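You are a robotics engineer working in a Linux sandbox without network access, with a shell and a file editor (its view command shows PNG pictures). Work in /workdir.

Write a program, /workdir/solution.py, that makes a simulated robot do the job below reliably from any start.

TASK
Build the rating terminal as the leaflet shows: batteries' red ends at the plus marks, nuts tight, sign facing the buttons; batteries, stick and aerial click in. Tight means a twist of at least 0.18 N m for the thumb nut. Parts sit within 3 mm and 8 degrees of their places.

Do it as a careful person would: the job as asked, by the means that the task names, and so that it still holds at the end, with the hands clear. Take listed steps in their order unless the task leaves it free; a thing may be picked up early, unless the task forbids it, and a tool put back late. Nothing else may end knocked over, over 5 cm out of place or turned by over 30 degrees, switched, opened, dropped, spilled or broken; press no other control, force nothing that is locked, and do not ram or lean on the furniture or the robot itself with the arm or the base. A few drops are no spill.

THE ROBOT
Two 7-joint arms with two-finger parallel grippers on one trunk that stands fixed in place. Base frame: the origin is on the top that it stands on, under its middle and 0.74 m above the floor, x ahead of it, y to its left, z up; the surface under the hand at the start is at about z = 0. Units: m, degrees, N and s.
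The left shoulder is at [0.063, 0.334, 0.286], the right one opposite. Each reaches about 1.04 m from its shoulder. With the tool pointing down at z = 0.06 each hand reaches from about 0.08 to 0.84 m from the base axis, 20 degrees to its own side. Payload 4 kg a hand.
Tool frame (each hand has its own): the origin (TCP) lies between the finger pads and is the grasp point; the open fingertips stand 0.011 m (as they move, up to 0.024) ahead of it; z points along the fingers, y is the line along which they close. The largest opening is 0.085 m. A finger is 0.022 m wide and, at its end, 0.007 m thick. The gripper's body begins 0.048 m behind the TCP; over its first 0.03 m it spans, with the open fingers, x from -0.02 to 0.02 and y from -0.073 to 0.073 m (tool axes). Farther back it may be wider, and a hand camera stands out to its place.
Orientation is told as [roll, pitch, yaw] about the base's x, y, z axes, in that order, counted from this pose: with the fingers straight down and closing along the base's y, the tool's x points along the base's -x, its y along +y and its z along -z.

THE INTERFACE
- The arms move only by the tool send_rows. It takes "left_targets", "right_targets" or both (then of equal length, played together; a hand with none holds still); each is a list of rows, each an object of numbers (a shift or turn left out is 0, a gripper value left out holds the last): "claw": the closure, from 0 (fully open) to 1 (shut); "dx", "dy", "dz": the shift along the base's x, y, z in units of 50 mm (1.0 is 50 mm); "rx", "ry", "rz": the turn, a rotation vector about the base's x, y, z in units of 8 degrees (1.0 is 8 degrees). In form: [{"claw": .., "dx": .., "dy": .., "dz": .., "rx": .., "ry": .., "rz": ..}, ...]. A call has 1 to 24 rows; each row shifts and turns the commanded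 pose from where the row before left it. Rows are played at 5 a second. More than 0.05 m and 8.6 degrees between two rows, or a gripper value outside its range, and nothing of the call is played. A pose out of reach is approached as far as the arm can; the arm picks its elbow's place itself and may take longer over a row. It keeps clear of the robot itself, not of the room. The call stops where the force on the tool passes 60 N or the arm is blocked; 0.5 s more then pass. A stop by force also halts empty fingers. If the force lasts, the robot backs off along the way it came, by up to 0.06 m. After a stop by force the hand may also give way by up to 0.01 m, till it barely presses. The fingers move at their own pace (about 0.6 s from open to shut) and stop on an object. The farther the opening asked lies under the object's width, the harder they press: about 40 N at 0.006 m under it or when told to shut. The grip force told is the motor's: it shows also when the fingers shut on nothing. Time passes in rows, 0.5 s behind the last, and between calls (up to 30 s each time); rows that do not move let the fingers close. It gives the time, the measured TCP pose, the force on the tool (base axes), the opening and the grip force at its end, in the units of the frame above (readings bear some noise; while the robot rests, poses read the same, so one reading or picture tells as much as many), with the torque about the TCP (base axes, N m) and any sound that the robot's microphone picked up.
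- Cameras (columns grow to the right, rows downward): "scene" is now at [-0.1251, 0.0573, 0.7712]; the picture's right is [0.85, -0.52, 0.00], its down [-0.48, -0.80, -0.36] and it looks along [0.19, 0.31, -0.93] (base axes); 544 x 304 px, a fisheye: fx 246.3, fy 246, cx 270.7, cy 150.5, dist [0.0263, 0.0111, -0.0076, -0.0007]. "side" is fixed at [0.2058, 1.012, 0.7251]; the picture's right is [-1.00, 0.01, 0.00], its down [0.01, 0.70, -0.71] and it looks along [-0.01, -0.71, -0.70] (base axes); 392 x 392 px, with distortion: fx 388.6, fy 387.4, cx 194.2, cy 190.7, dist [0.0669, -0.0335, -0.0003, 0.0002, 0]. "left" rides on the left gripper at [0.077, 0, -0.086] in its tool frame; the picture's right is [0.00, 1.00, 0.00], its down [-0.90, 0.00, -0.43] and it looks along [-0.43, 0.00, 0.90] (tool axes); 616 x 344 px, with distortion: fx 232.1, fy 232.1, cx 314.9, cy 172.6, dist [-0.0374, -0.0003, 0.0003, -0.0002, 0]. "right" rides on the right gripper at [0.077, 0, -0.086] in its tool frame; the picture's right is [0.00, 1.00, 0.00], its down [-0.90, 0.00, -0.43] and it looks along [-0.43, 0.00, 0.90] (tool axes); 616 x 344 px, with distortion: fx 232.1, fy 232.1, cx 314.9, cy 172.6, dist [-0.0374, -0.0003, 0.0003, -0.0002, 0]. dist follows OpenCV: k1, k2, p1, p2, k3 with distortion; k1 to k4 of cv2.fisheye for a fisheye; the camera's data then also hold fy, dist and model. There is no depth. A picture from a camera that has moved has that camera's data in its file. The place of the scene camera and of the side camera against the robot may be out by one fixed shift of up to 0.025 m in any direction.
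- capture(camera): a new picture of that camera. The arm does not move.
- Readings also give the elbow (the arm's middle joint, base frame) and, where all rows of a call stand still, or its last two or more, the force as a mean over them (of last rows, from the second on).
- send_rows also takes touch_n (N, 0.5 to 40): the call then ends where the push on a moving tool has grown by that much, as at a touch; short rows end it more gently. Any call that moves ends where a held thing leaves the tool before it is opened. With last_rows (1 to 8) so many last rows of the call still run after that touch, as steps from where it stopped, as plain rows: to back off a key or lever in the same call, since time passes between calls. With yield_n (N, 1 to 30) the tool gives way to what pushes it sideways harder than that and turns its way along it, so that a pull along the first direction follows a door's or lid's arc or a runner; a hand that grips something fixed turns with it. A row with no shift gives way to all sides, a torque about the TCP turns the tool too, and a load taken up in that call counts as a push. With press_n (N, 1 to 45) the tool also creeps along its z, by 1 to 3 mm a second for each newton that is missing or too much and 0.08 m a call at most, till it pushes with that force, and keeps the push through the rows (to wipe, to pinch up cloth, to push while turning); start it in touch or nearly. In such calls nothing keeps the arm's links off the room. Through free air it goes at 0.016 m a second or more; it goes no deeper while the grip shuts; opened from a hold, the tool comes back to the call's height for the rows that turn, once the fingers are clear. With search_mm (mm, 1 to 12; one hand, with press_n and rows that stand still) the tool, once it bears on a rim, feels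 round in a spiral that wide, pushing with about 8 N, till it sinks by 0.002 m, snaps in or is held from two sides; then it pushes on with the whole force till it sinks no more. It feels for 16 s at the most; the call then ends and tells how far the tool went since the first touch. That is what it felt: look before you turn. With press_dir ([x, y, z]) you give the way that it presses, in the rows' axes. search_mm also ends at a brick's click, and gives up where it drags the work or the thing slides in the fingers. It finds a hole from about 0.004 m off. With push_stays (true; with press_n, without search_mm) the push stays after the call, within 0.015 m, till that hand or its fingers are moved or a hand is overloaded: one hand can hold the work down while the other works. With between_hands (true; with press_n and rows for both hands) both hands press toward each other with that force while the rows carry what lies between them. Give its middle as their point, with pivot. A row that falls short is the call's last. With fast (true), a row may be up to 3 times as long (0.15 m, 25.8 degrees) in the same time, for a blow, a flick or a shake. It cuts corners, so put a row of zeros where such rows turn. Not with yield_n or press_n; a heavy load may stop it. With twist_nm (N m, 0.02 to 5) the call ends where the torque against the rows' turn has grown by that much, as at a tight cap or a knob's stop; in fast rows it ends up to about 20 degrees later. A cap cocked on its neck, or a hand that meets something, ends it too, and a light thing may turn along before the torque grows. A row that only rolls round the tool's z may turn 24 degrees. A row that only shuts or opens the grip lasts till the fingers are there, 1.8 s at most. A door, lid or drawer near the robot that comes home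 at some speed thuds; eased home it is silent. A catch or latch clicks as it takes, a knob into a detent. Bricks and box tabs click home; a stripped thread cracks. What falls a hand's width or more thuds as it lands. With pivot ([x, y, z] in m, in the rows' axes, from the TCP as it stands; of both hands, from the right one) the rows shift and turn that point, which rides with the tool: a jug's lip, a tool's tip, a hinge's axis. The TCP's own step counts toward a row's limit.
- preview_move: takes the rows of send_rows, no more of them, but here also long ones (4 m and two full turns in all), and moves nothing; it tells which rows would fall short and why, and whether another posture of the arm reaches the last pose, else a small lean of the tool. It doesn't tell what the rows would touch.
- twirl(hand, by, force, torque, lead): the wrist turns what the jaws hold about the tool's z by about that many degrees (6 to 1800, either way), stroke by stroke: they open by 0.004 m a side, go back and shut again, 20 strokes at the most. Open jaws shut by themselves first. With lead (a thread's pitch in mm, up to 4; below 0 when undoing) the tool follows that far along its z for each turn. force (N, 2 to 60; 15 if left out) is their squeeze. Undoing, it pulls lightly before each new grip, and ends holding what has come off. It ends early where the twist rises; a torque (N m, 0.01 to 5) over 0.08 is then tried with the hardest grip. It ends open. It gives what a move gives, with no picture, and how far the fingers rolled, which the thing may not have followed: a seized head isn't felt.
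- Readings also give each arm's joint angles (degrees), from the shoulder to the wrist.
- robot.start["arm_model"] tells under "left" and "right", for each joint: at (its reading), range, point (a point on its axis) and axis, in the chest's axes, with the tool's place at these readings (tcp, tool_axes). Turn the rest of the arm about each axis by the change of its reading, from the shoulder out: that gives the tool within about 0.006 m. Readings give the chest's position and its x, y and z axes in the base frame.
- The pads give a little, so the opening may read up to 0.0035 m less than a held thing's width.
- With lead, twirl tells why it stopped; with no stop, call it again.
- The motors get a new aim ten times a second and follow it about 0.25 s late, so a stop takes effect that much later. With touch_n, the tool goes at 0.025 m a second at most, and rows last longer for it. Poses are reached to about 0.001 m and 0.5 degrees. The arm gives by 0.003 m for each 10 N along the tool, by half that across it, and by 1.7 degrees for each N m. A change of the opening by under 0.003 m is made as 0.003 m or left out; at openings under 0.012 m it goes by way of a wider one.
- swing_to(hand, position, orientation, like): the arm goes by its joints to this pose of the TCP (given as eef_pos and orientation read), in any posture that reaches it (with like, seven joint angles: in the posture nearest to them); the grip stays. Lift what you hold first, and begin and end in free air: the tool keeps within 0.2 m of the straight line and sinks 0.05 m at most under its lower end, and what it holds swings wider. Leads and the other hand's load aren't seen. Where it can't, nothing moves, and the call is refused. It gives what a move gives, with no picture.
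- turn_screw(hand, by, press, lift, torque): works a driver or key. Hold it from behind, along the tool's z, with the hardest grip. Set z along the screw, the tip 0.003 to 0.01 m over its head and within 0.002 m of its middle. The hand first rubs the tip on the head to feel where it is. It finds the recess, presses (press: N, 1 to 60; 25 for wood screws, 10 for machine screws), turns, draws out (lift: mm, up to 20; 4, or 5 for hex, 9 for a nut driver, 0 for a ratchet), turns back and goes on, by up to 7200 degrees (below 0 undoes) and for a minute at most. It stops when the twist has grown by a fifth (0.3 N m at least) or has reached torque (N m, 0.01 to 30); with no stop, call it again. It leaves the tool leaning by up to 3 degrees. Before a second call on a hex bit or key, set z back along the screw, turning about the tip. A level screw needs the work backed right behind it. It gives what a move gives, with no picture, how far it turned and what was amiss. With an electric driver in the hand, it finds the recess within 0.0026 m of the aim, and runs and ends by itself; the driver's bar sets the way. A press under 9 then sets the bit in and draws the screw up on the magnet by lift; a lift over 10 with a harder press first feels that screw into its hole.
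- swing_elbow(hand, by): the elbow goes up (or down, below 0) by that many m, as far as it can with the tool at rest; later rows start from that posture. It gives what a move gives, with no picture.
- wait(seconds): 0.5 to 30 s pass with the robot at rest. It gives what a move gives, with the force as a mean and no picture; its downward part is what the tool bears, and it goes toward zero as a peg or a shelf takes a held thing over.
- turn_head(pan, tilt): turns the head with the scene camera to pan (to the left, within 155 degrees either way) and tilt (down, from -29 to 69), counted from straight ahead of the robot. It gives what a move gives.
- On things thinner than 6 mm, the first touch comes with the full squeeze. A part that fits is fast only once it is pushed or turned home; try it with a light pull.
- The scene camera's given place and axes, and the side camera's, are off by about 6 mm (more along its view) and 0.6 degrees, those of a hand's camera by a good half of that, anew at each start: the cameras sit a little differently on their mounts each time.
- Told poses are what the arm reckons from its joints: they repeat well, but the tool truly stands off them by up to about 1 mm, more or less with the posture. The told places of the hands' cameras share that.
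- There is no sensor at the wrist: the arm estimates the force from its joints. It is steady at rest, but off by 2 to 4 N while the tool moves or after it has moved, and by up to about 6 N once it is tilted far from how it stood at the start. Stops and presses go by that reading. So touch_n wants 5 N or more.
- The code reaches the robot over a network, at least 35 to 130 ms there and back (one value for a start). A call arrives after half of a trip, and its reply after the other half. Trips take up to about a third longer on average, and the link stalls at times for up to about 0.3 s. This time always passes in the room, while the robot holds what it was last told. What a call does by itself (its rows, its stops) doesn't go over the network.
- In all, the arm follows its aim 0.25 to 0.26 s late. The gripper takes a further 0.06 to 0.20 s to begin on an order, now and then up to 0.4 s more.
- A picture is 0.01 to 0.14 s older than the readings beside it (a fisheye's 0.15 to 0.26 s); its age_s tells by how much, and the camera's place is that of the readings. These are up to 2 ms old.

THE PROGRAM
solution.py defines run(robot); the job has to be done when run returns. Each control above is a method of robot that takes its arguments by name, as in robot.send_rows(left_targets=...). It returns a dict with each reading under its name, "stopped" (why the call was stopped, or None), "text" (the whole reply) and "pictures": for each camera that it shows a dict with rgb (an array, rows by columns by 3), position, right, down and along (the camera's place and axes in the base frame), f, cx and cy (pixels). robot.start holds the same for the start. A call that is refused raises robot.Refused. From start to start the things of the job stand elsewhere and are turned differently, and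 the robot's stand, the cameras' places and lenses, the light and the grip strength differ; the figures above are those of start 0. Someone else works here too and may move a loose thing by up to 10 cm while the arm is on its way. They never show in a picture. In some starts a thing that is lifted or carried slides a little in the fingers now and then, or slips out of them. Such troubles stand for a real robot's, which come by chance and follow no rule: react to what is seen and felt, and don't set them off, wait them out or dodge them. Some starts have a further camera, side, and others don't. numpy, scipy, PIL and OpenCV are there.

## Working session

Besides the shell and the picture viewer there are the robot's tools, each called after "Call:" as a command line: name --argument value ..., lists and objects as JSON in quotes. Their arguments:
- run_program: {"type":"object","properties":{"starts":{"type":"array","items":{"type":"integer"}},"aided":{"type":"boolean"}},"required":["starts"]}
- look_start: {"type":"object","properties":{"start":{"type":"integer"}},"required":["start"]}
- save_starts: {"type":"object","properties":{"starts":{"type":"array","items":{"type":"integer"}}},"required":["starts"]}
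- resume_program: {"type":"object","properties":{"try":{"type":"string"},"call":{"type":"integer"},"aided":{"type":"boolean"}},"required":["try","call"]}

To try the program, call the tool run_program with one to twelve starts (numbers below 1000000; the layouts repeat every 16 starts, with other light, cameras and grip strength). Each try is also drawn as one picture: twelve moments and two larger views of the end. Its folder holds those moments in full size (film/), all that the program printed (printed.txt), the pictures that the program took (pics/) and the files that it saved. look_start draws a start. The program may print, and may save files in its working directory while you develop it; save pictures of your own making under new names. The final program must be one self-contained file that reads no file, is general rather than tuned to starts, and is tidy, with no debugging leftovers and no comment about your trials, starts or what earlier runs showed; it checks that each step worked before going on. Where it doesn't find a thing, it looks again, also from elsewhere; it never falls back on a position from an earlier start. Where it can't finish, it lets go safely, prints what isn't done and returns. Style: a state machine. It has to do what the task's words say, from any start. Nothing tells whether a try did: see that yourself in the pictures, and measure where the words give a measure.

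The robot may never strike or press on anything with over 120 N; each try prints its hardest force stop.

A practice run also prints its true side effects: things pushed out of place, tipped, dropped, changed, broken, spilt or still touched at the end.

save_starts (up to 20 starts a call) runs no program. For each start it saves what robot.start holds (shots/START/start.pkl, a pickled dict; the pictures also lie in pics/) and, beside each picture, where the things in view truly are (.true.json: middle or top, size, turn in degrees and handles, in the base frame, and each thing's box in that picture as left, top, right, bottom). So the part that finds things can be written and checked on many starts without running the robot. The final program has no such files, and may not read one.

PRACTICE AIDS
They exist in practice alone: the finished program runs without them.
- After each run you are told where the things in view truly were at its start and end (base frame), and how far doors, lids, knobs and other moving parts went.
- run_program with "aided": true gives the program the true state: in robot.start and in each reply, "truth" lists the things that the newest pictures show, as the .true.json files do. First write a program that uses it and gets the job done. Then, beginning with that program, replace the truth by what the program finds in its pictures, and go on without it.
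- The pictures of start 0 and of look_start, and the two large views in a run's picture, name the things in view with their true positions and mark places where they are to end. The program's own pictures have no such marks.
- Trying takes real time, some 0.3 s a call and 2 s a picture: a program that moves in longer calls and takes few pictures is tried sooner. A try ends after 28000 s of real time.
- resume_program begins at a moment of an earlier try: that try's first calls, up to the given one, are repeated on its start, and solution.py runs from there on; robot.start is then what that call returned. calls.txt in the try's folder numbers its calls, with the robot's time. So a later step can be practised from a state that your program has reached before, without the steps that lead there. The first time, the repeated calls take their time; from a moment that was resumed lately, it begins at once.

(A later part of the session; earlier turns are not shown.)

```bash
cd /workdir; mkdir -p dev; cat > dev/base.py <<'E'
import numpy as np, cv2, pickle, time
from scipy.spatial.transform import Rotation as Rot
R0=np.diag([-1.,1.,-1.])
def Rof(o): return Rot.from_euler('xyz',o,degrees=True).as_matrix()@R0
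def oof(R): return Rot.from_matrix(R@R0.T).as_euler('xyz',degrees=True)
class Bot:
    def __init__(s,robot):
        s.r=robot; s.last=robot.start; s.n=0; s.log=[]
        s.cmd={h:(np.array(s.last[h+'_eef_pos']),Rof(s.last[h+'_orientation'])) for h in('left','right')}
    def pose(s,h): return np.array(s.last[h+'_eef_pos']),Rof(s.last[h+'_orientation'])
    def rows(s,h,p,R,step=0.045,ang=8.0,claw=None):
        p0,Ra=s.pose(h)
        d=np.array(p)-p0; rv=Rot.from_matrix(R@Ra.T).as_rotvec(degrees=True)
        n=max(1,int(np.ceil(max(np.linalg.norm(d)/step,np.linalg.norm(rv)/ang))))
        r=dict(dx=d[0]/n/.05,dy=d[1]/n/.05,dz=d[2]/n/.05,rx=rv[0]/n/8,ry=rv[1]/n/8,rz=rv[2]/n/8)
        r={k:float(v) for k,v in r.items()}
        if claw is not None: r['claw']=claw
        return [dict(r) for _ in range(n)]
    def send(s,h,rows,**k):
        for i in range(0,len(rows),24):
            s.last=s.r.send_rows(**{h+'_targets':rows[i:i+24]},**k)
            if s.last['stopped']: print('STOPPED',s.last['stopped']); break
        return s.last
    def move(s,h,p,o,step=0.045,claw=None,**k):
        R=Rof(o) if np.ndim(o)==1 else o
        t=time.time()
        s.send(h,s.rows(h,p,R,step,claw=claw),**k)
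        print('move',h,np.round(p,4),np.round(oof(R),1),'->',s.last[h+'_eef_pos'],s.last[h+'_orientation'],s.last[h+'_joint angles'],'F',s.last[h+'_wrist_force'],'w',s.last[h+'_grip_width'],'t',s.last['time'],'pics',list(s.last.get('pictures',{})),round(time.time()-t,2))
        return s.last
    def cap(s,c,tag=''):
        r=s.r.capture(camera=c)
        s.log.append(dict(tag=tag,cam=c,pic=r['pictures'][c],read={k:v for k,v in r.items() if k not in('pictures',)}))
        return r
    def save(s):
        pickle.dump(s.log,open('log.pkl','wb'))
E
cat dev/base.py > solution.py; cat >> solution.py <<'E'
def run(robot):
    import os
    print(os.getcwd(), os.listdir('.'), [a for a in dir(robot) if not a.startswith('__')])
    b=Bot(robot)
    r=b.move('right',[0.36,-0.02,0.30],[0,0,0])
    print(r['text']); print({k:v for k,v in r.items() if k not in('text','pictures','truth')})
    b.move('left',[0.36,0.55,0.30],[0,0,0])
    # leaflet
    b.move('right',[0.40,0.15,0.30],[0,-25,0]); r=b.cap('right','leaf'); print(r['text'])
    b.move('right',[0.48,0.09,0.24],[0,-25,0]); b.cap('right','leaf')
    b.move('right',[0.48,0.24,0.24],[0,-25,0]); b.cap('right','leaf')
    b.move('right',[0.45,0.24,0.16],[0,-25,0]); b.cap('right','leaf')
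    b.move('right',[0.45,0.09,0.16],[0,-25,0]); b.cap('right','leaf')
    b.move('right',[0.30,0.09,0.25],[0,0,0])
    b.move('right',[0.30,0.27,0.10],[0,0,19]); b.cap('right','case')
    b.move('right',[0.34,0.27,0.07],[0,0,19]); b.cap('right','case')
    b.move('right',[0.34,0.27,0.12],[0,20,19]); b.cap('right','case')
    b.move('right',[0.30,-0.02,0.14],[0,0,0]); b.cap('right','tray')
    b.move('right',[0.22,-0.02,0.10],[0,0,0]); b.cap('right','tray')
    b.move('right',[0.32,-0.02,0.10],[0,-20,0]); b.cap('right','tray')
    b.move('right',[0.32,-0.2,0.25],[0,0,0])
    b.move('left',[0.36,0.58,0.08],[0,0,0]); b.cap('left','board')
    b.move('left',[0.20,0.60,0.12],[0,0,-63]); b.cap('left','plate')
    b.move('left',[0.20,0.60,0.07],[0,0,-63]); b.cap('left','plate')
    b.move('left',[0.20,0.60,0.25],[0,0,0])
    b.save()
E
```

```text
(no output)
```

Call:
run_program --starts '[0]' --aided true

```text
start 0: the program ran to its end; ended at 37 s after 33 calls; force stops 0; side effects: none; picture: runs/003_start0/film.png
truly, at the start (base frame, m): terminal case middle [0.303, 0.271, 0.022], turned -71.0 degrees; switch board middle [0.373, 0.579, 0.02], turned -92.0 degrees; face plate middle [0.183, 0.601, 0.024], turned -153.0 degrees; one-star button middle [0.114, -0.076, 0.015], turned -27.0 degrees; two-star button middle [0.145, 0.188, 0.015], turned 175.0 degrees; three-star button middle [0.215, -0.125, 0.02], turned -90.0 degrees; four-star button middle [0.087, 0.032, 0.015], turned 72.0 degrees; five-star button middle [0.215, -0.025, 0.02], turned -90.0 degrees; counter sign middle [0.38, -0.025, 0.05], turned -90.0 degrees; battery middle [0.138, 0.246, 0.007], turned -24.0 degrees; battery middle [0.397, 0.06, 0.019], turned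 98.0 degrees; battery middle [0.194, -0.188, 0.007], turned -90.0 degrees; thumb nut middle [0.281, 0.02, 0.019], turned -9.0 degrees; thumb nut middle [0.296, -0.053, 0.019], turned -127.0 degrees; memory stick middle [0.37, 0.065, 0.025], turned -90.0 degrees; aerial middle [0.37, -0.115, 0.052], turned -90.0 degrees
truly, at the end (base frame, m): terminal case middle [0.303, 0.271, 0.022], turned -71.0 degrees; switch board middle [0.373, 0.579, 0.02], turned -92.0 degrees; face plate middle [0.183, 0.601, 0.024], turned -153.0 degrees; one-star button middle [0.114, -0.076, 0.015], turned -27.0 degrees; two-star button middle [0.145, 0.188, 0.015], turned 175.0 degrees; three-star button middle [0.215, -0.125, 0.02], turned -90.0 degrees; four-star button middle [0.087, 0.032, 0.015], turned 72.0 degrees; five-star button middle [0.215, -0.025, 0.02], turned -90.0 degrees; counter sign middle [0.38, -0.025, 0.05], turned -90.0 degrees; battery middle [0.138, 0.246, 0.007], turned -24.0 degrees; battery middle [0.397, 0.06, 0.019], turned 98.0 degrees; battery middle [0.194, -0.188, 0.007], turned -90.0 degrees; thumb nut middle [0.281, 0.02, 0.019], turned -9.0 degrees; thumb nut middle [0.296, -0.053, 0.019], turned -127.0 degrees; memory stick middle [0.37, 0.065, 0.025], turned -90.0 degrees; aerial middle [0.37, -0.115, 0.052], turned -90.0 degrees
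 0.] -> [0.4508, 0.2398, 0.1609] [0.1, -25.3, 0.1] [66.0, 51.5, 1.3, 58.3, 25.0, 61.4, 104.4] F [0.8, 0.0, -1.5] w 0.0852 t 8.6 pics [] 0.65
move right [0.45 0.09 0.16] [  0. -25.   0.] -> [0.4493, 0.0896, 0.1599] [0.0, -25.1, -0.1] [59.6, 35.1, 2.1, 92.1, 30.0, 43.1, 101.4] F [0.9, -1.8, -0.2] w 0.0852 t 10.2 pics [] 0.81
move right [0.3  0.09 0.25] [0. 0. 0.] -> [0.3004, 0.0902, 0.2495] [-0.1, -0.1, 0.0] [52.4, 27.1, -12.2, 82.5, 6.0, 71.0, 114.7] F [1.7, 0.3, 0.6] w 0.0852 t 11.9 pics [] 0.98
move right [0.3  0.27 0.1 ] [ 0.  0. 19.] -> [0.3009, 0.27, 0.1008] [-0.1, 0.1, 18.9] [62.7, 57.6, -13.8, 52.7, 12.3, 71.0, 124.6] F [0.6, -0.6, -3.1] w 0.0852 t 14.5 pics [] 1.6
move right [0.34 0.27 0.07] [ 0.  0. 19.] -> [0.3392, 0.2705, 0.0691] [-0.1, 0.1, 18.9] [60.1, 62.1, -13.8, 49.0, 12.9, 70.3, 127.8] F [1.1, -1.6, -2.1] w 0.0852 t 16.4 pics [] 1.01
move right [0.34 0.27 0.12] [ 0. 20. 19.] -> [0.3393, 0.2694, 0.1116] [0.3, 16.5, 19.3] [59.4, 79.2, -18.0, 3.7, 6.2, 109.3, 136.0] F [1.9, 1.1, -2.3] w 0.0852 t 18.3 pics [] 1.0
move right [ 0.3  -0.02  0.14] [0. 0. 0.] -> [0.3008, -0.0191, 0.1403] [0.1, 0.2, -0.2] [44.6, 24.3, -9.7, 110.6, 5.2, 45.5, 122.7] F [0.5, -2.0, -2.8] w 0.0852 t 22.4 pics [] 2.13
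move right [ 0.22 -0.02  0.1 ] [0. 0. 0.] -> [0.2195, -0.0206, 0.0998] [-0.3, -0.4, 0.2] [56.7, 24.6, -8.1, 121.5, 6.8, 34.4, 110.6] F [0.9, 0.1, -2.0] w 0.0852 t 23.8 pics [] 0.67
move right [ 0.32 -0.02  0.1 ] [  0. -20.   0.] -> [0.3201, -0.0195, 0.0998] [0.3, -19.6, -0.1] [73.0, 26.6, 13.2, 123.5, 29.2, 23.5, 92.2] F [0.7, -1.0, -0.5] w 0.0852 t 26.0 pics [] 1.07
move right [ 0.32 -0.2   0.25] [0. 0. 0.] -> [0.3198, -0.2014, 0.25] [0.3, -0.5, 0.2] [30.9, 1.1, 5.1, 116.8, -0.2, 61.6, 154.4] F [1.8, -1.7, -1.9] w 0.0852 t 28.1 pics [] 1.1
move left [0.36 0.58 0.08] [0. 0. 0.] -> [0.3591, 0.58, 0.0803] [-0.1, 0.1, 0.1] [-9.5, 35.8, 43.9, 116.4, -36.9, 42.5, -103.6] F [-0.7, -0.1, -0.8] w 0.0852 t 29.8 pics [] 0.93
move left [0.2  0.6  0.12] [  0.   0. -63.] -> [0.2003, 0.6003, 0.1198] [0.2, 0.0, -63.1] [-36.8, 18.6, 32.6, 129.0, -17.1, 36.2, -34.9] F [-0.4, -1.0, 0.2] w 0.0852 t 33.1 pics [] 1.68
move left [0.2  0.6  0.07] [  0.   0. -63.] -> [0.2002, 0.5999, 0.0699] [-0.1, -0.2, -63.1] [-43.0, 26.3, 26.1, 131.8, -25.7, 26.8, -26.9] F [-2.5, -0.8, 1.7] w 0.0852 t 34.5 pics [] 0.68
move left [0.2  0.6  0.25] [0. 0. 0.] -> [0.1996, 0.6003, 0.2498] [0.1, -0.2, 0.3] [-11.3, 3.5, 55.5, 115.7, -3.5, 62.2, -112.0] F [-1.2, -1.1, -0.5] w 0.0852 t 36.9 pics [] 1.19
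```

```bash
cd /workdir; ls runs/003_start0 runs/003_start0/*/; head -c 6000 runs/003_start0/printed.txt; cat runs/003_start0/calls.txt | head -20
```

```text
runs/003_start0:
calls.txt
film
film.png
log.pkl
pics
printed.txt
solution.py

runs/003_start0/film/:
00_0s.png
01_6s.png
02_6s.png
03_12s.png
04_18s.png
05_18s.png
06_24s.png
07_24s.png
08_30s.png
09_37s.png
10_37s.png
11_37s.png

runs/003_start0/pics/:
000_left.json
000_left.png
000_right.json
000_right.png
000_scene.json
000_scene.png
000_side.json
000_side.png
004_right.json
004_right.png
007_right.json
007_right.png
009_right.json
009_right.png
011_right.json
011_right.png
013_right.json
013_right.png
017_right.json
017_right.png
019_right.json
019_right.png
022_right.json
022_right.png
024_right.json
024_right.png
027_right.json
027_right.png
029_right.json
029_right.png
033_left.json
033_left.png
035_left.json
035_left.png
037_left.json
037_left.png
/workdir/runs/003_start0 ['.link', 'solution.py', 'printed.txt', 'pics'] ['Refused', '_answer', '_n', 'start']
move right [ 0.36 -0.02  0.3 ] [0. 0. 0.] -> [0.3596, -0.0201, 0.3001] [0.0, 0.1, 0.0] [42.1, 17.7, -5.1, 86.7, 1.5, 75.7, 132.8] F [0.8, 0.4, 0.3] w 0.0852 t 0.8 pics [] 0.54
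time: 0.8
left_eef_pos: [0.4352, 0.3952, 0.3458]
left_orientation: [0.0, -0.1, 0.0]
left_wrist_force: [-0.2, -0.1, 0.2]
left_torque: [0.02, -0.05, -0.01]
left_grip_width: 0.0852
left_grasp_force: 0.0
left_joint angles: [33.6, 12.2, 54.9, 90.3, -10.1, 82.6, -158.0]
left_elbow: [0.1431, 0.285, 0.696]
right_eef_pos: [0.3596, -0.0201, 0.3001]
right_orientation: [0.0, 0.1, 0.0]
right_wrist_force: [0.8, 0.4, 0.3]
right_torque: [-0.09, 0.16, -0.1]
right_grip_width: 0.0852
right_grasp_force: 0.0
right_joint angles: [42.1, 17.7, -5.1, 86.7, 1.5, 75.7, 132.8]
right_elbow: [0.1579, -0.249, 0.6869]
right joints allow a turn about the tool's z of: [360.0, -50.0]
chest position: [0.0001, -0.0, 0.2858]
chest axes: [[1.0, 0.0, 0.0], [0.0, 1.0, 0.0], [0.0, 0.0, 1.0]]
head pan, tilt: [58.6, 68.8]
{'stopped': None, 'time': 0.8, 'left_eef_pos': [0.4352, 0.3952, 0.3458], 'left_orientation': [0.0, -0.1, 0.0], 'left_wrist_force': [-0.2, -0.1, 0.2], 'left_torque': [0.02, -0.05, -0.01], 'left_grip_width': 0.0852, 'left_grasp_force': 0.0, 'left_joint angles': [33.6, 12.2, 54.9, 90.3, -10.1, 82.6, -158.0], 'left_elbow': [0.1431, 0.285, 0.696], 'right_eef_pos': [0.3596, -0.0201, 0.3001], 'right_orientation': [0.0, 0.1, 0.0], 'right_wrist_force': [0.8, 0.4, 0.3], 'right_torque': [-0.09, 0.16, -0.1], 'right_grip_width': 0.0852, 'right_grasp_force': 0.0, 'right_joint angles': [42.1, 17.7, -5.1, 86.7, 1.5, 75.7, 132.8], 'right_elbow': [0.1579, -0.249, 0.6869], "right joints allow a turn about the tool's z of": [360.0, -50.0], 'chest position': [0.0001, -0.0, 0.2858], 'chest axes': [[1.0, 0.0, 0.0], [0.0, 1.0, 0.0], [0.0, 0.0, 1.0]], 'head pan, tilt': [58.6, 68.8]}
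move left [0.36 0.55 0.3 ] [0. 0. 0.] -> [0.3607, 0.5496, 0.3003] [0.0, -0.2, 0.0] [11.1, 13.5, 59.4, 98.6, -12.2, 74.6, -129.1] F [-1.4, -0.4, 0.2] w 0.0852 t 3.0 pics [] 1.16
move right [0.4  0.15 0.3 ] [  0. -25.   0.] -> [0.4005, 0.1497, 0.3005] [-0.1, -25.0, 0.1] [65.9, 31.0, -0.6, 71.1, 24.8, 69.3, 106.6] F [1.3, -0.6, -1.7] w 0.0852 t 4.5 pics [] 0.75
taken
move right [0.48 0.09 0.24] [  0. -25.   0.] -> [0.4799, 0.0898, 0.2389] [0.2, -25.0, 0.2] [54.9, 31.5, -0.5, 81.9, 25.5, 54.2, 112.2] F [0.3, 0.4, 0.0] w 0.0852 t 5.9 pics [] 0.65
move right [0.48 0.24 0.24] [  0. -25.   0.] -> [0.4793, 0.2401, 0.2405] [-0.1, -24.9, -0.3] [62.4, 51.1, -1.8, 44.3, 24.6, 74.5, 111.7] F [0.5, -1.4, 0.5] w 0.0852 t 7.5 pics [] 0.81
move right [0.45 0.24 0.16] [  0. -25.   0.] -> [0.4508, 0.2398, 0.1609] [0.1, -25.3, 0.1] [66.0, 51.5, 1.3, 58.3, 25.0, 61.4, 104.4] F [0.8, 0.0, -1.5] w 0.0852 t 8.6 pics [] 0.65
move right [0.45 0.09 0.16] [  0. -25.   0.] -> [0.4493, 0.0896, 0.1599] [0.0, -25.1, -0.1] [59.6, 35.1, 2.1, 92.1, 30.0, 43.1, 101.4] F [0.9, -1.8, -0.2] w 0.0852 t 10.2 pics [] 0.81
move right [0.3  0.09 0.25] [0. 0. 0.] -> [0.3004, 0.0902, 0.2495] [-0.1, -0.1, 0.0] [52.4, 27.1, -12.2, 82.5, 6.0, 71.0, 114.7] F [1.7, 0.3, 0.6] w 0.0852 t 11.9 pics [] 0.98
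move right [0.3  0.27 0.1 ] [ 0.  0. 19.] -> [0.3009, 0.27, 0.1008] [-0.1, 0.1, 18.9] [62.7, 57.6, -13.8, 52.7, 12.3, 71.0, 124.6] F [0.6, -0.6, -3.1] w 0.0852 t 14.5 pics [] 1.6
move right [0.34 0.27 0.07] [ 0.  0. 19.] -> [0.3392, 0.2705, 0.0691] [-0.1, 0.1, 18.9] [60.1, 62.1, -13.8, 49.0, 12.9, 70.3, 127.8] F [1.1, -1.6, -2.1] w 0.0852 t 16.4 pics [] 1.01
move right [0.34 0.27 0.12] [ 0. 20. 19.] -> [0.3393, 0.2694, 0.1116] [0.3, 16.5, 19.3] [59.4, 79.2, -18.0, 3.7, 6.2, 109.3, 136.0] F [1.9, 1.1, -2.3] w 0.0852 t 18.3 pics [] 1.0
move right [ 0.3  -0.02  0.14] [0. 0. 0.] -> [0.3008, -0.0191, 0.1403] [0.1, 0.2, -0.2] [44.6, 24.3, -9.7, 110.6, 5.2, 45.5, 122.7] F [0.5, -2.0, -2.8] w 0.0852 t 22.4 pics [] 2.13
move right [ 0.22 -0.02  0.1 ] [0. 0. 0.] -> [0.2195, -0.0206, 0.0998] [-0.3, -0.4, 0.2] [56.7, 24.6, -8.1, 121.5, 6.8, 34.4, 110.6] F [0.9, 0.1, -2.0] w 0.0852 t 23.8 pics [] 0.67
move right [ 0.32 -0.02  0.1 ] [  0. -20.   0.] -> [0.3201, -0.0195, 0.0998] [0.3, -19.6, -0.1] [73.0, 26.6, 13.2, 123.5, 29.2, 23.5, 92.2] F [0.7, -1.0, -0.5] w 0.0852 t 26.0 pics [] 1.07
move right [ 0.32 -0.2   0.25] [0. 0. 0.] -> [0.3198, -0.2014, 0.25] [0.3, -0.5, 0.2] [30.9, 1.1, 5.1, 116.8, -0.2, 61.6, 154.4] F [1.8, -1.7, -1.9] w 0.0852 t 28.1 pics [] 1.1
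move left [0.36 0.58 0.08] [0. 0. 0.] -> [0.3591, 0.58, 0.0803] [-0.1, 0.1, 0.1] [-9.5, 35.8, 43.9, 116.4, -36.9, 42.5, -103.6] F [-0.7, -0.1, -0.8] w 0.0852 t 29.8 pics [] 0.93
move left [0.2  0.6  0.12] [  0.   0. -63.] -> [0.2003, 0.6003, 0.1198] [0.2, 0.0, -63.1] [-36.8, 18.6, 32.6, 129.0, -17.1, 36.2, -34.9] F [-0.4, -1.0, 0.2] w 0.0852 t 33.1 pics [] 1.68
move left [0.2  0.6  0.07] [  0.   0. -63.] -> [0.2002, 0.5999, 0.0699] [-0.1, -0.2, -63.1] [-43.0, 26.3, 26.1, 131.8, -25.7, 26.8, -26.9] F [-2.5, -0.8, 1.7] w 0.0852 t 34.5 pics [] 0.68
move left [0.2  0.6  0.25] [0. 0. 0.] -> [0.1996, 0.6003, 0.2498] [0.1, -0.2, 0.3] [-11.3, 3.5, 55.5, 115.7, -3.5, 62.2, -112.0] F [-1.2, -1.1, -0.5] w 0.0852 t 36.9 pics [] 1.19
1 0.8 s send_rows
2 3.0 s send_rows
3 4.5 s send_rows
4 4.6 s capture
5 5.9 s send_rows
6 6.0 s capture
7 7.5 s send_rows
8 7.6 s capture
9 8.6 s send_rows
10 8.8 s capture
11 10.2 s send_rows
12 10.3 s capture
13 11.9 s send_rows
14 14.5 s send_rows
15 14.6 s capture
16 16.4 s send_rows
17 16.6 s capture
18 18.3 s send_rows
19 18.5 s capture
20 22.4 s send_rows
```

View /workdir/runs/003_start0/film.png

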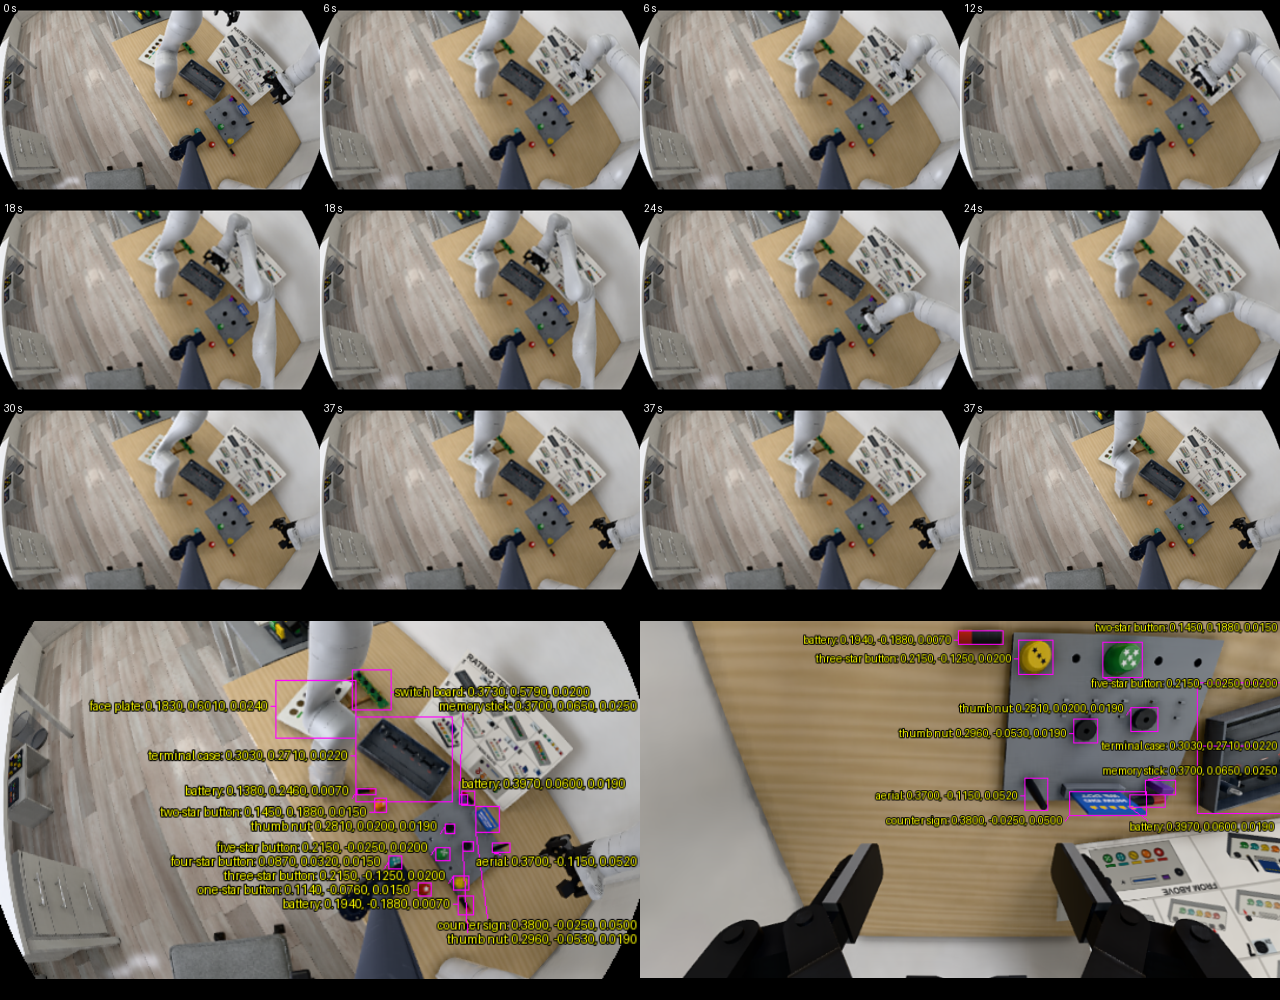

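```bash
cd /workdir; cat > dev/mont.py <<'E'
import sys,cv2,numpy as np
def mont(paths,out,s=1.5,cols=2,rot=False,crop=None):
    ims=[]
    for p in paths:
        im=cv2.imread(p) if isinstance(p,str) else p
        if crop: im=im[crop[1]:crop[3],crop[0]:crop[2]]
        if rot: im=im[::-1,::-1]
        im=cv2.resize(np.ascontiguousarray(im),None,fx=s,fy=s,interpolation=cv2.INTER_CUBIC)
        if isinstance(p,str): cv2.putText(im,p.split('/')[-1],(4,14),0,0.5,(255,0,255),1)
        ims.append(im)
    H=max(i.shape[0] for i in ims); W=max(i.shape[1] for i in ims)
    ims=[cv2.copyMakeBorder(i,0,H-i.shape[0],0,W-i.shape[1],0) for i in ims]
    while len(ims)%cols: ims.append(np.zeros_like(ims[0]))
    cv2.imwrite(out,np.vstack([np.hstack(ims[i:i+cols]) for i in range(0,len(ims),cols)]))
if __name__=='__main__':
    mont(sys.argv[4:],sys.argv[1],float(sys.argv[2]),int(sys.argv[3]))
E
python3 - <<'E'
import sys; sys.path.insert(0,'dev')
from mont import mont
P='runs/003_start0/pics/'
mont([P+f'{n:03d}_right.png' for n in (7,9,11,13)],'v/a.png',1.6,2,rot=True)
mont([P+f'{n:03d}_right.png' for n in (17,19,22,24,27,29)],'v/b.png',1.6,2)
mont([P+f'{n:03d}_left.png' for n in (33,35,37)],'v/c.png',1.6,2)
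E
```

```text
(no output)
```

View /workdir/v/a.png

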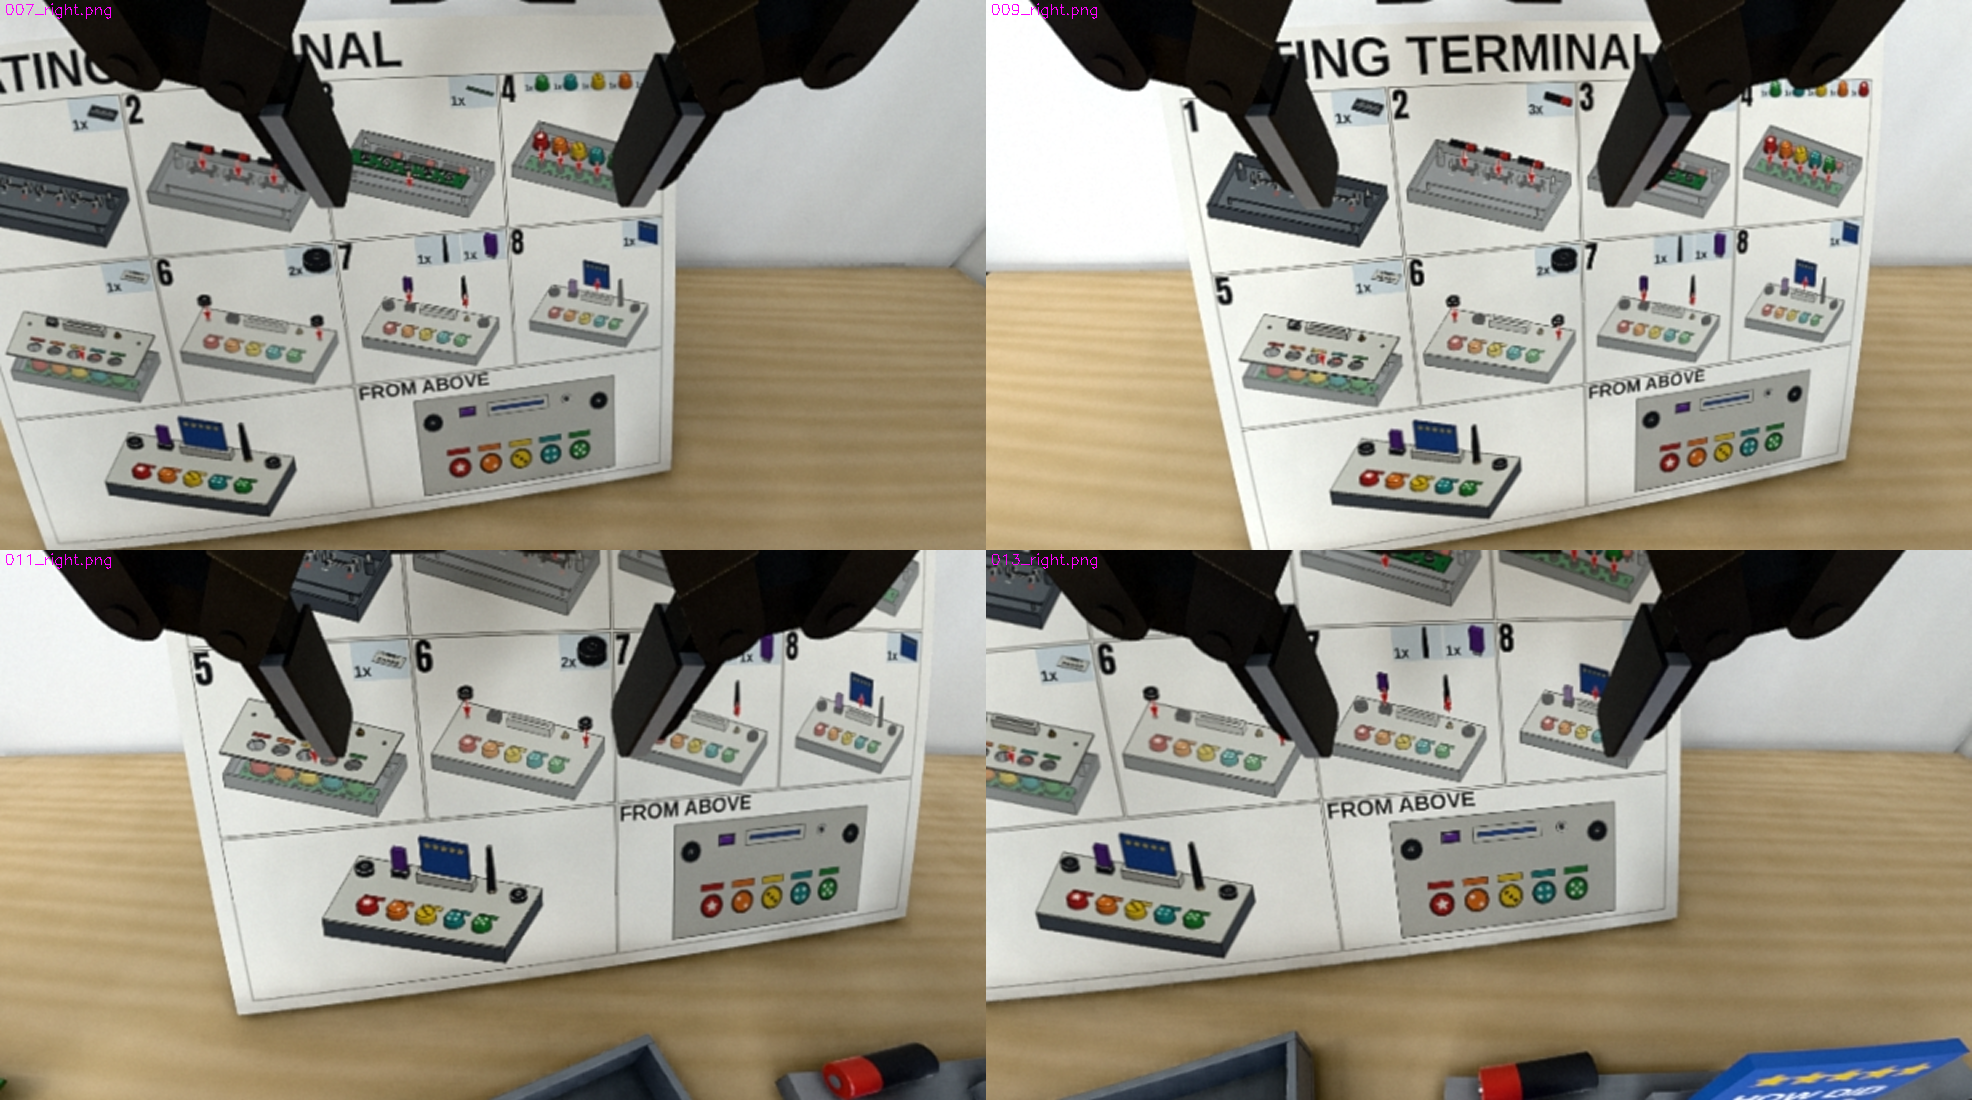

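View /workdir/v/b.png

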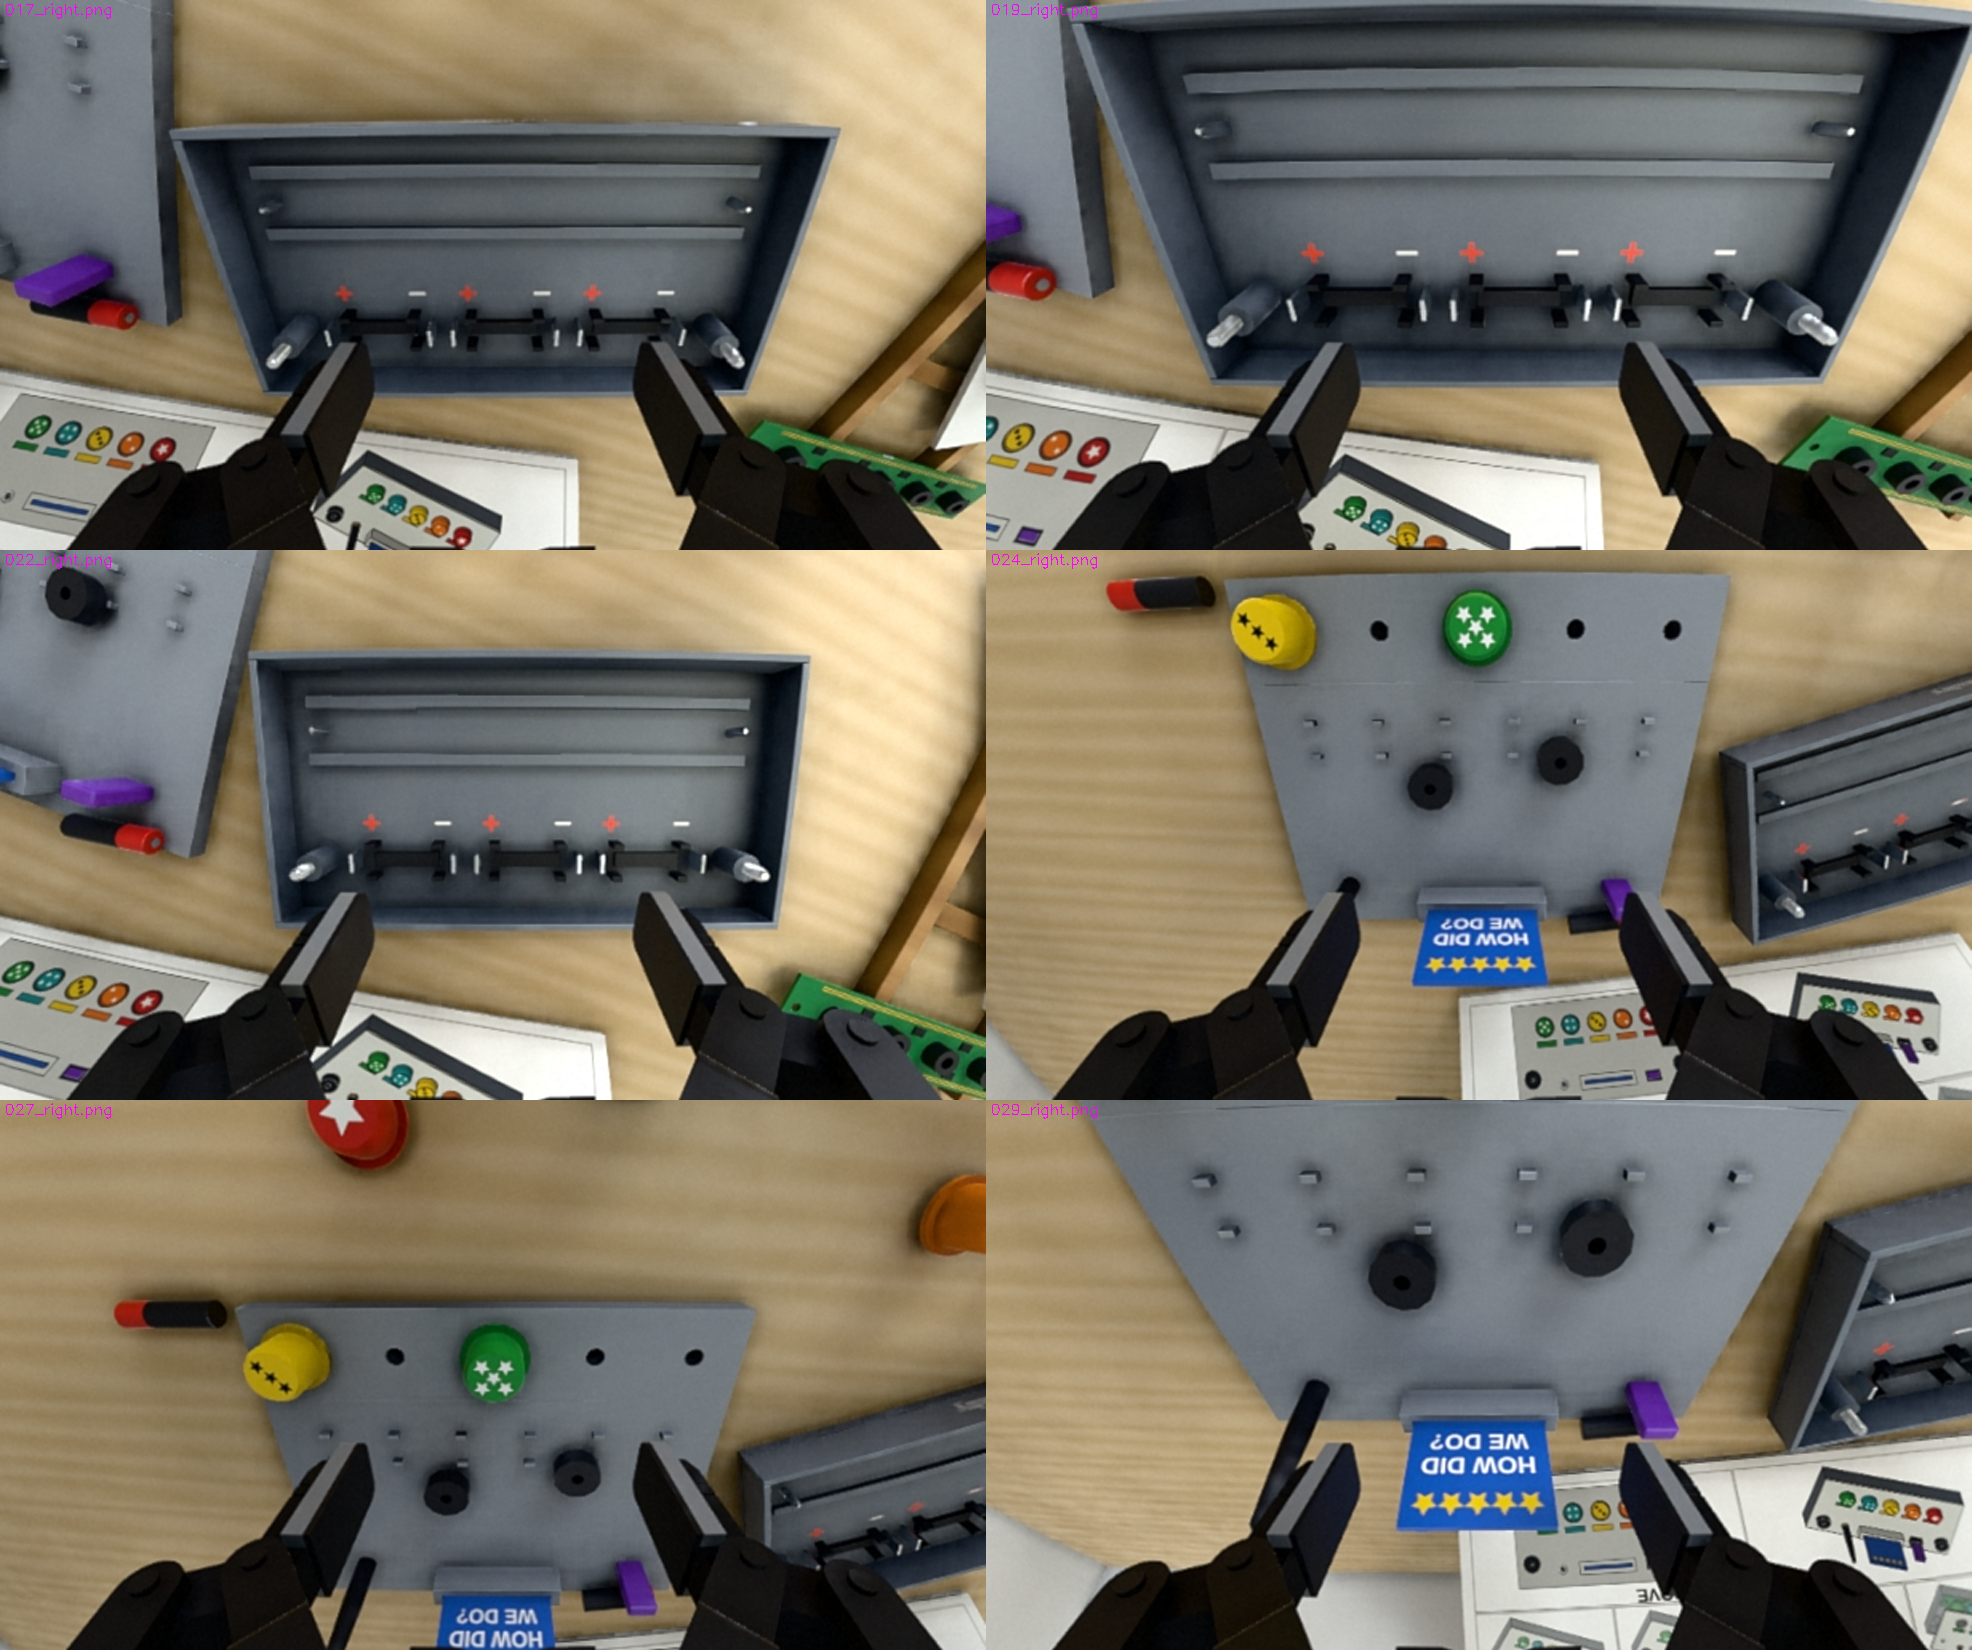

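View /workdir/v/c.png

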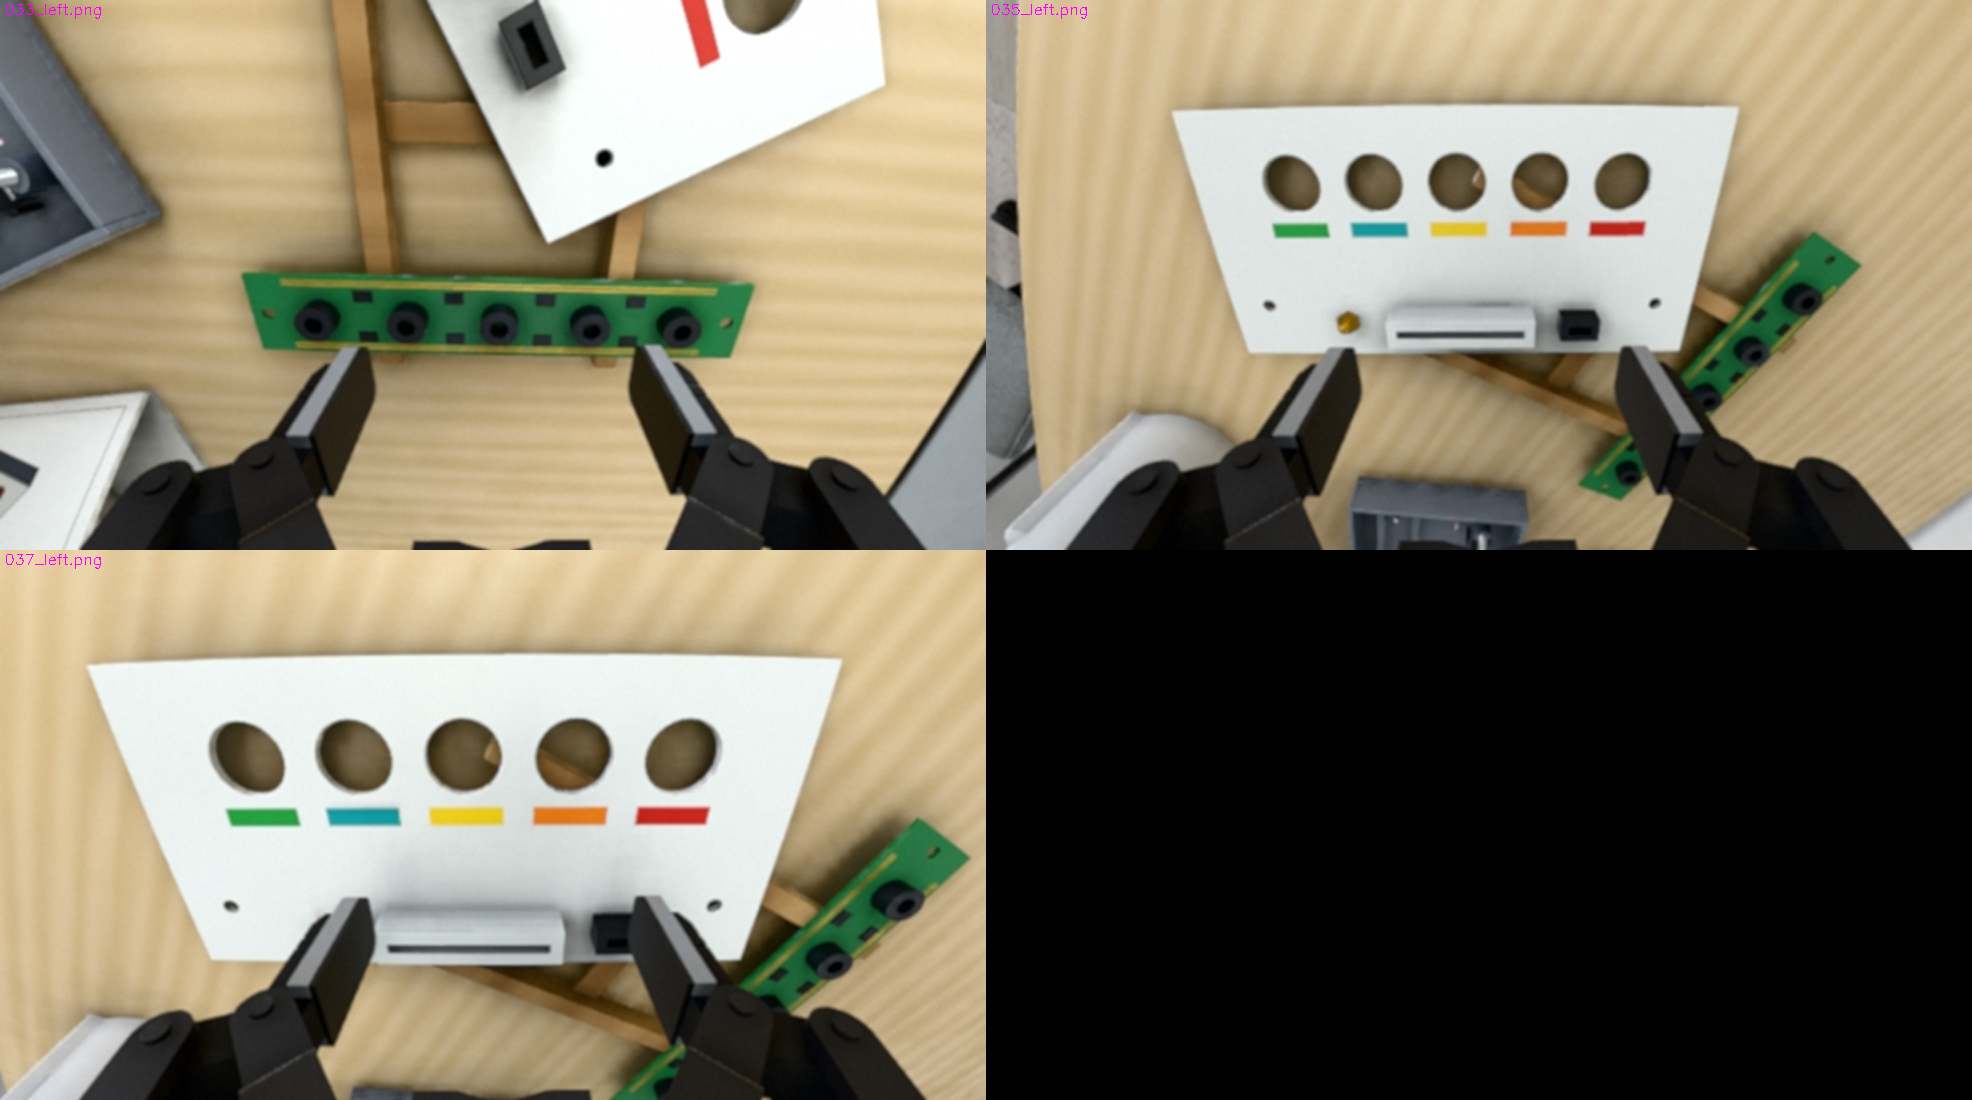

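```bash
cd /workdir; cat dev/base.py > solution.py; cat >> solution.py <<'E'
def short(r,h): return (r[h+'_eef_pos'],r[h+'_orientation'],r[h+'_wrist_force'],r['time'])
def run(robot):
    b=Bot(robot)
    b.move('left',[0.36,0.55,0.30],[0,0,0])
    b.move('right',[0.30,0.05,0.2],[0,0,0])
    h='right'
    print('--zero rows')
    for i in range(3): print(short(b.send(h,[{}]),h))
    print('--wait'); print(short(robot.wait(seconds=1),h))
    print('--0.3mm steps')
    for i in range(6): print(short(b.send(h,[{'dx':0.006}]),h))
    for i in range(6): print(short(b.send(h,[{'dx':-0.006}]),h))
    print('--0.2deg steps')
    for i in range(5): print(short(b.send(h,[{'rz':0.025}]),h))
    for i in range(5): print(short(b.send(h,[{'ry':0.025}]),h))
    print('--there and back')
    for i in range(3):
        print(short(b.send(h,[{'dz':-0.5}]*3),h)); print(short(b.send(h,[{'dz':0.5}]*3),h))
    print('--previews')
    def pv(h,rows):
        t=time.time()
        try:
            r=robot.preview_move(**{h+'_targets':rows}); print(rows,'=>',{k:v for k,v in r.items() if k!='truth'},round(time.time()-t,2))
        except robot.Refused as e: print('refused',e)
    pv(h,[{'dx':1.0}])
    pv(h,[{'dy':10.0},{'dy':-10.0}])
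    pv(h,[{'rz':12.0}])
    pv(h,[{'rz':-12.0},{'rz':-12.0},{'rz':-12.0},{'rz':-12.0}])
    pv(h,[{'rz':-30.0}])
    pv(h,[{'dx':-4.3,'dy':-0.4},{'dz':-3.4}])
    pv(h,[{'dx':-4.3,'dy':-0.4,'rz':-12},{'rz':-10.5},{'dz':-3.4}])
    pv('left',[{'dx':-3,'dy':-4.4},{'dz':-5}])
    print('--calib')
    for yaw in (19,-26,-71,-116,-161,-206,-251,-281):
        b.move('right',[0.30,0.25,0.13],[0,0,yaw]); b.cap('right','spin')
    for p,o in (([0.30,0.22,0.09],[0,-20,-161]),([0.30,0.22,0.09],[20,0,-161]),([0.30,0.22,0.09],[0,20,-161]),([0.33,0.19,0.07],[0,0,-161]),([0.27,0.30,0.07],[0,0,-161]),([0.30,0.25,0.07],[0,0,-71]),([0.30,0.25,0.07],[0,0,19]),([0.34,0.19,0.07],[0,-20,19]),([0.30,0.34,0.07],[0,-20,19])):
        b.move('right',p,o); b.cap('right','case')
    b.move('right',[0.30,0.0,0.25],[0,0,0])
    b.move('right',[0.30,-0.1,0.25],[0,0,0])
    for yaw in (0,45,90,135,180,225,-0+270):
        b.move('left',[0.28,0.60,0.13],[0,0,yaw]); b.cap('left','spin')
    for p,o in (([0.20,0.60,0.07],[0,0,180]),([0.20,0.60,0.07],[0,0,117]),([0.18,0.57,0.07],[0,-20,117]),([0.20,0.60,0.07],[0,0,27]),([0.37,0.58,0.06],[0,0,0]),([0.37,0.50,0.06],[0,-20,0]),([0.37,0.66,0.06],[0,-20,0]),([0.37,0.60,0.06],[0,0,90]),([0.37,0.58,0.06],[0,0,180])):
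        b.move('left',p,o); b.cap('left','plate')
    b.move('left',[0.36,0.55,0.30],[0,0,90])
    b.save()
E
```

```text
(no output)
```

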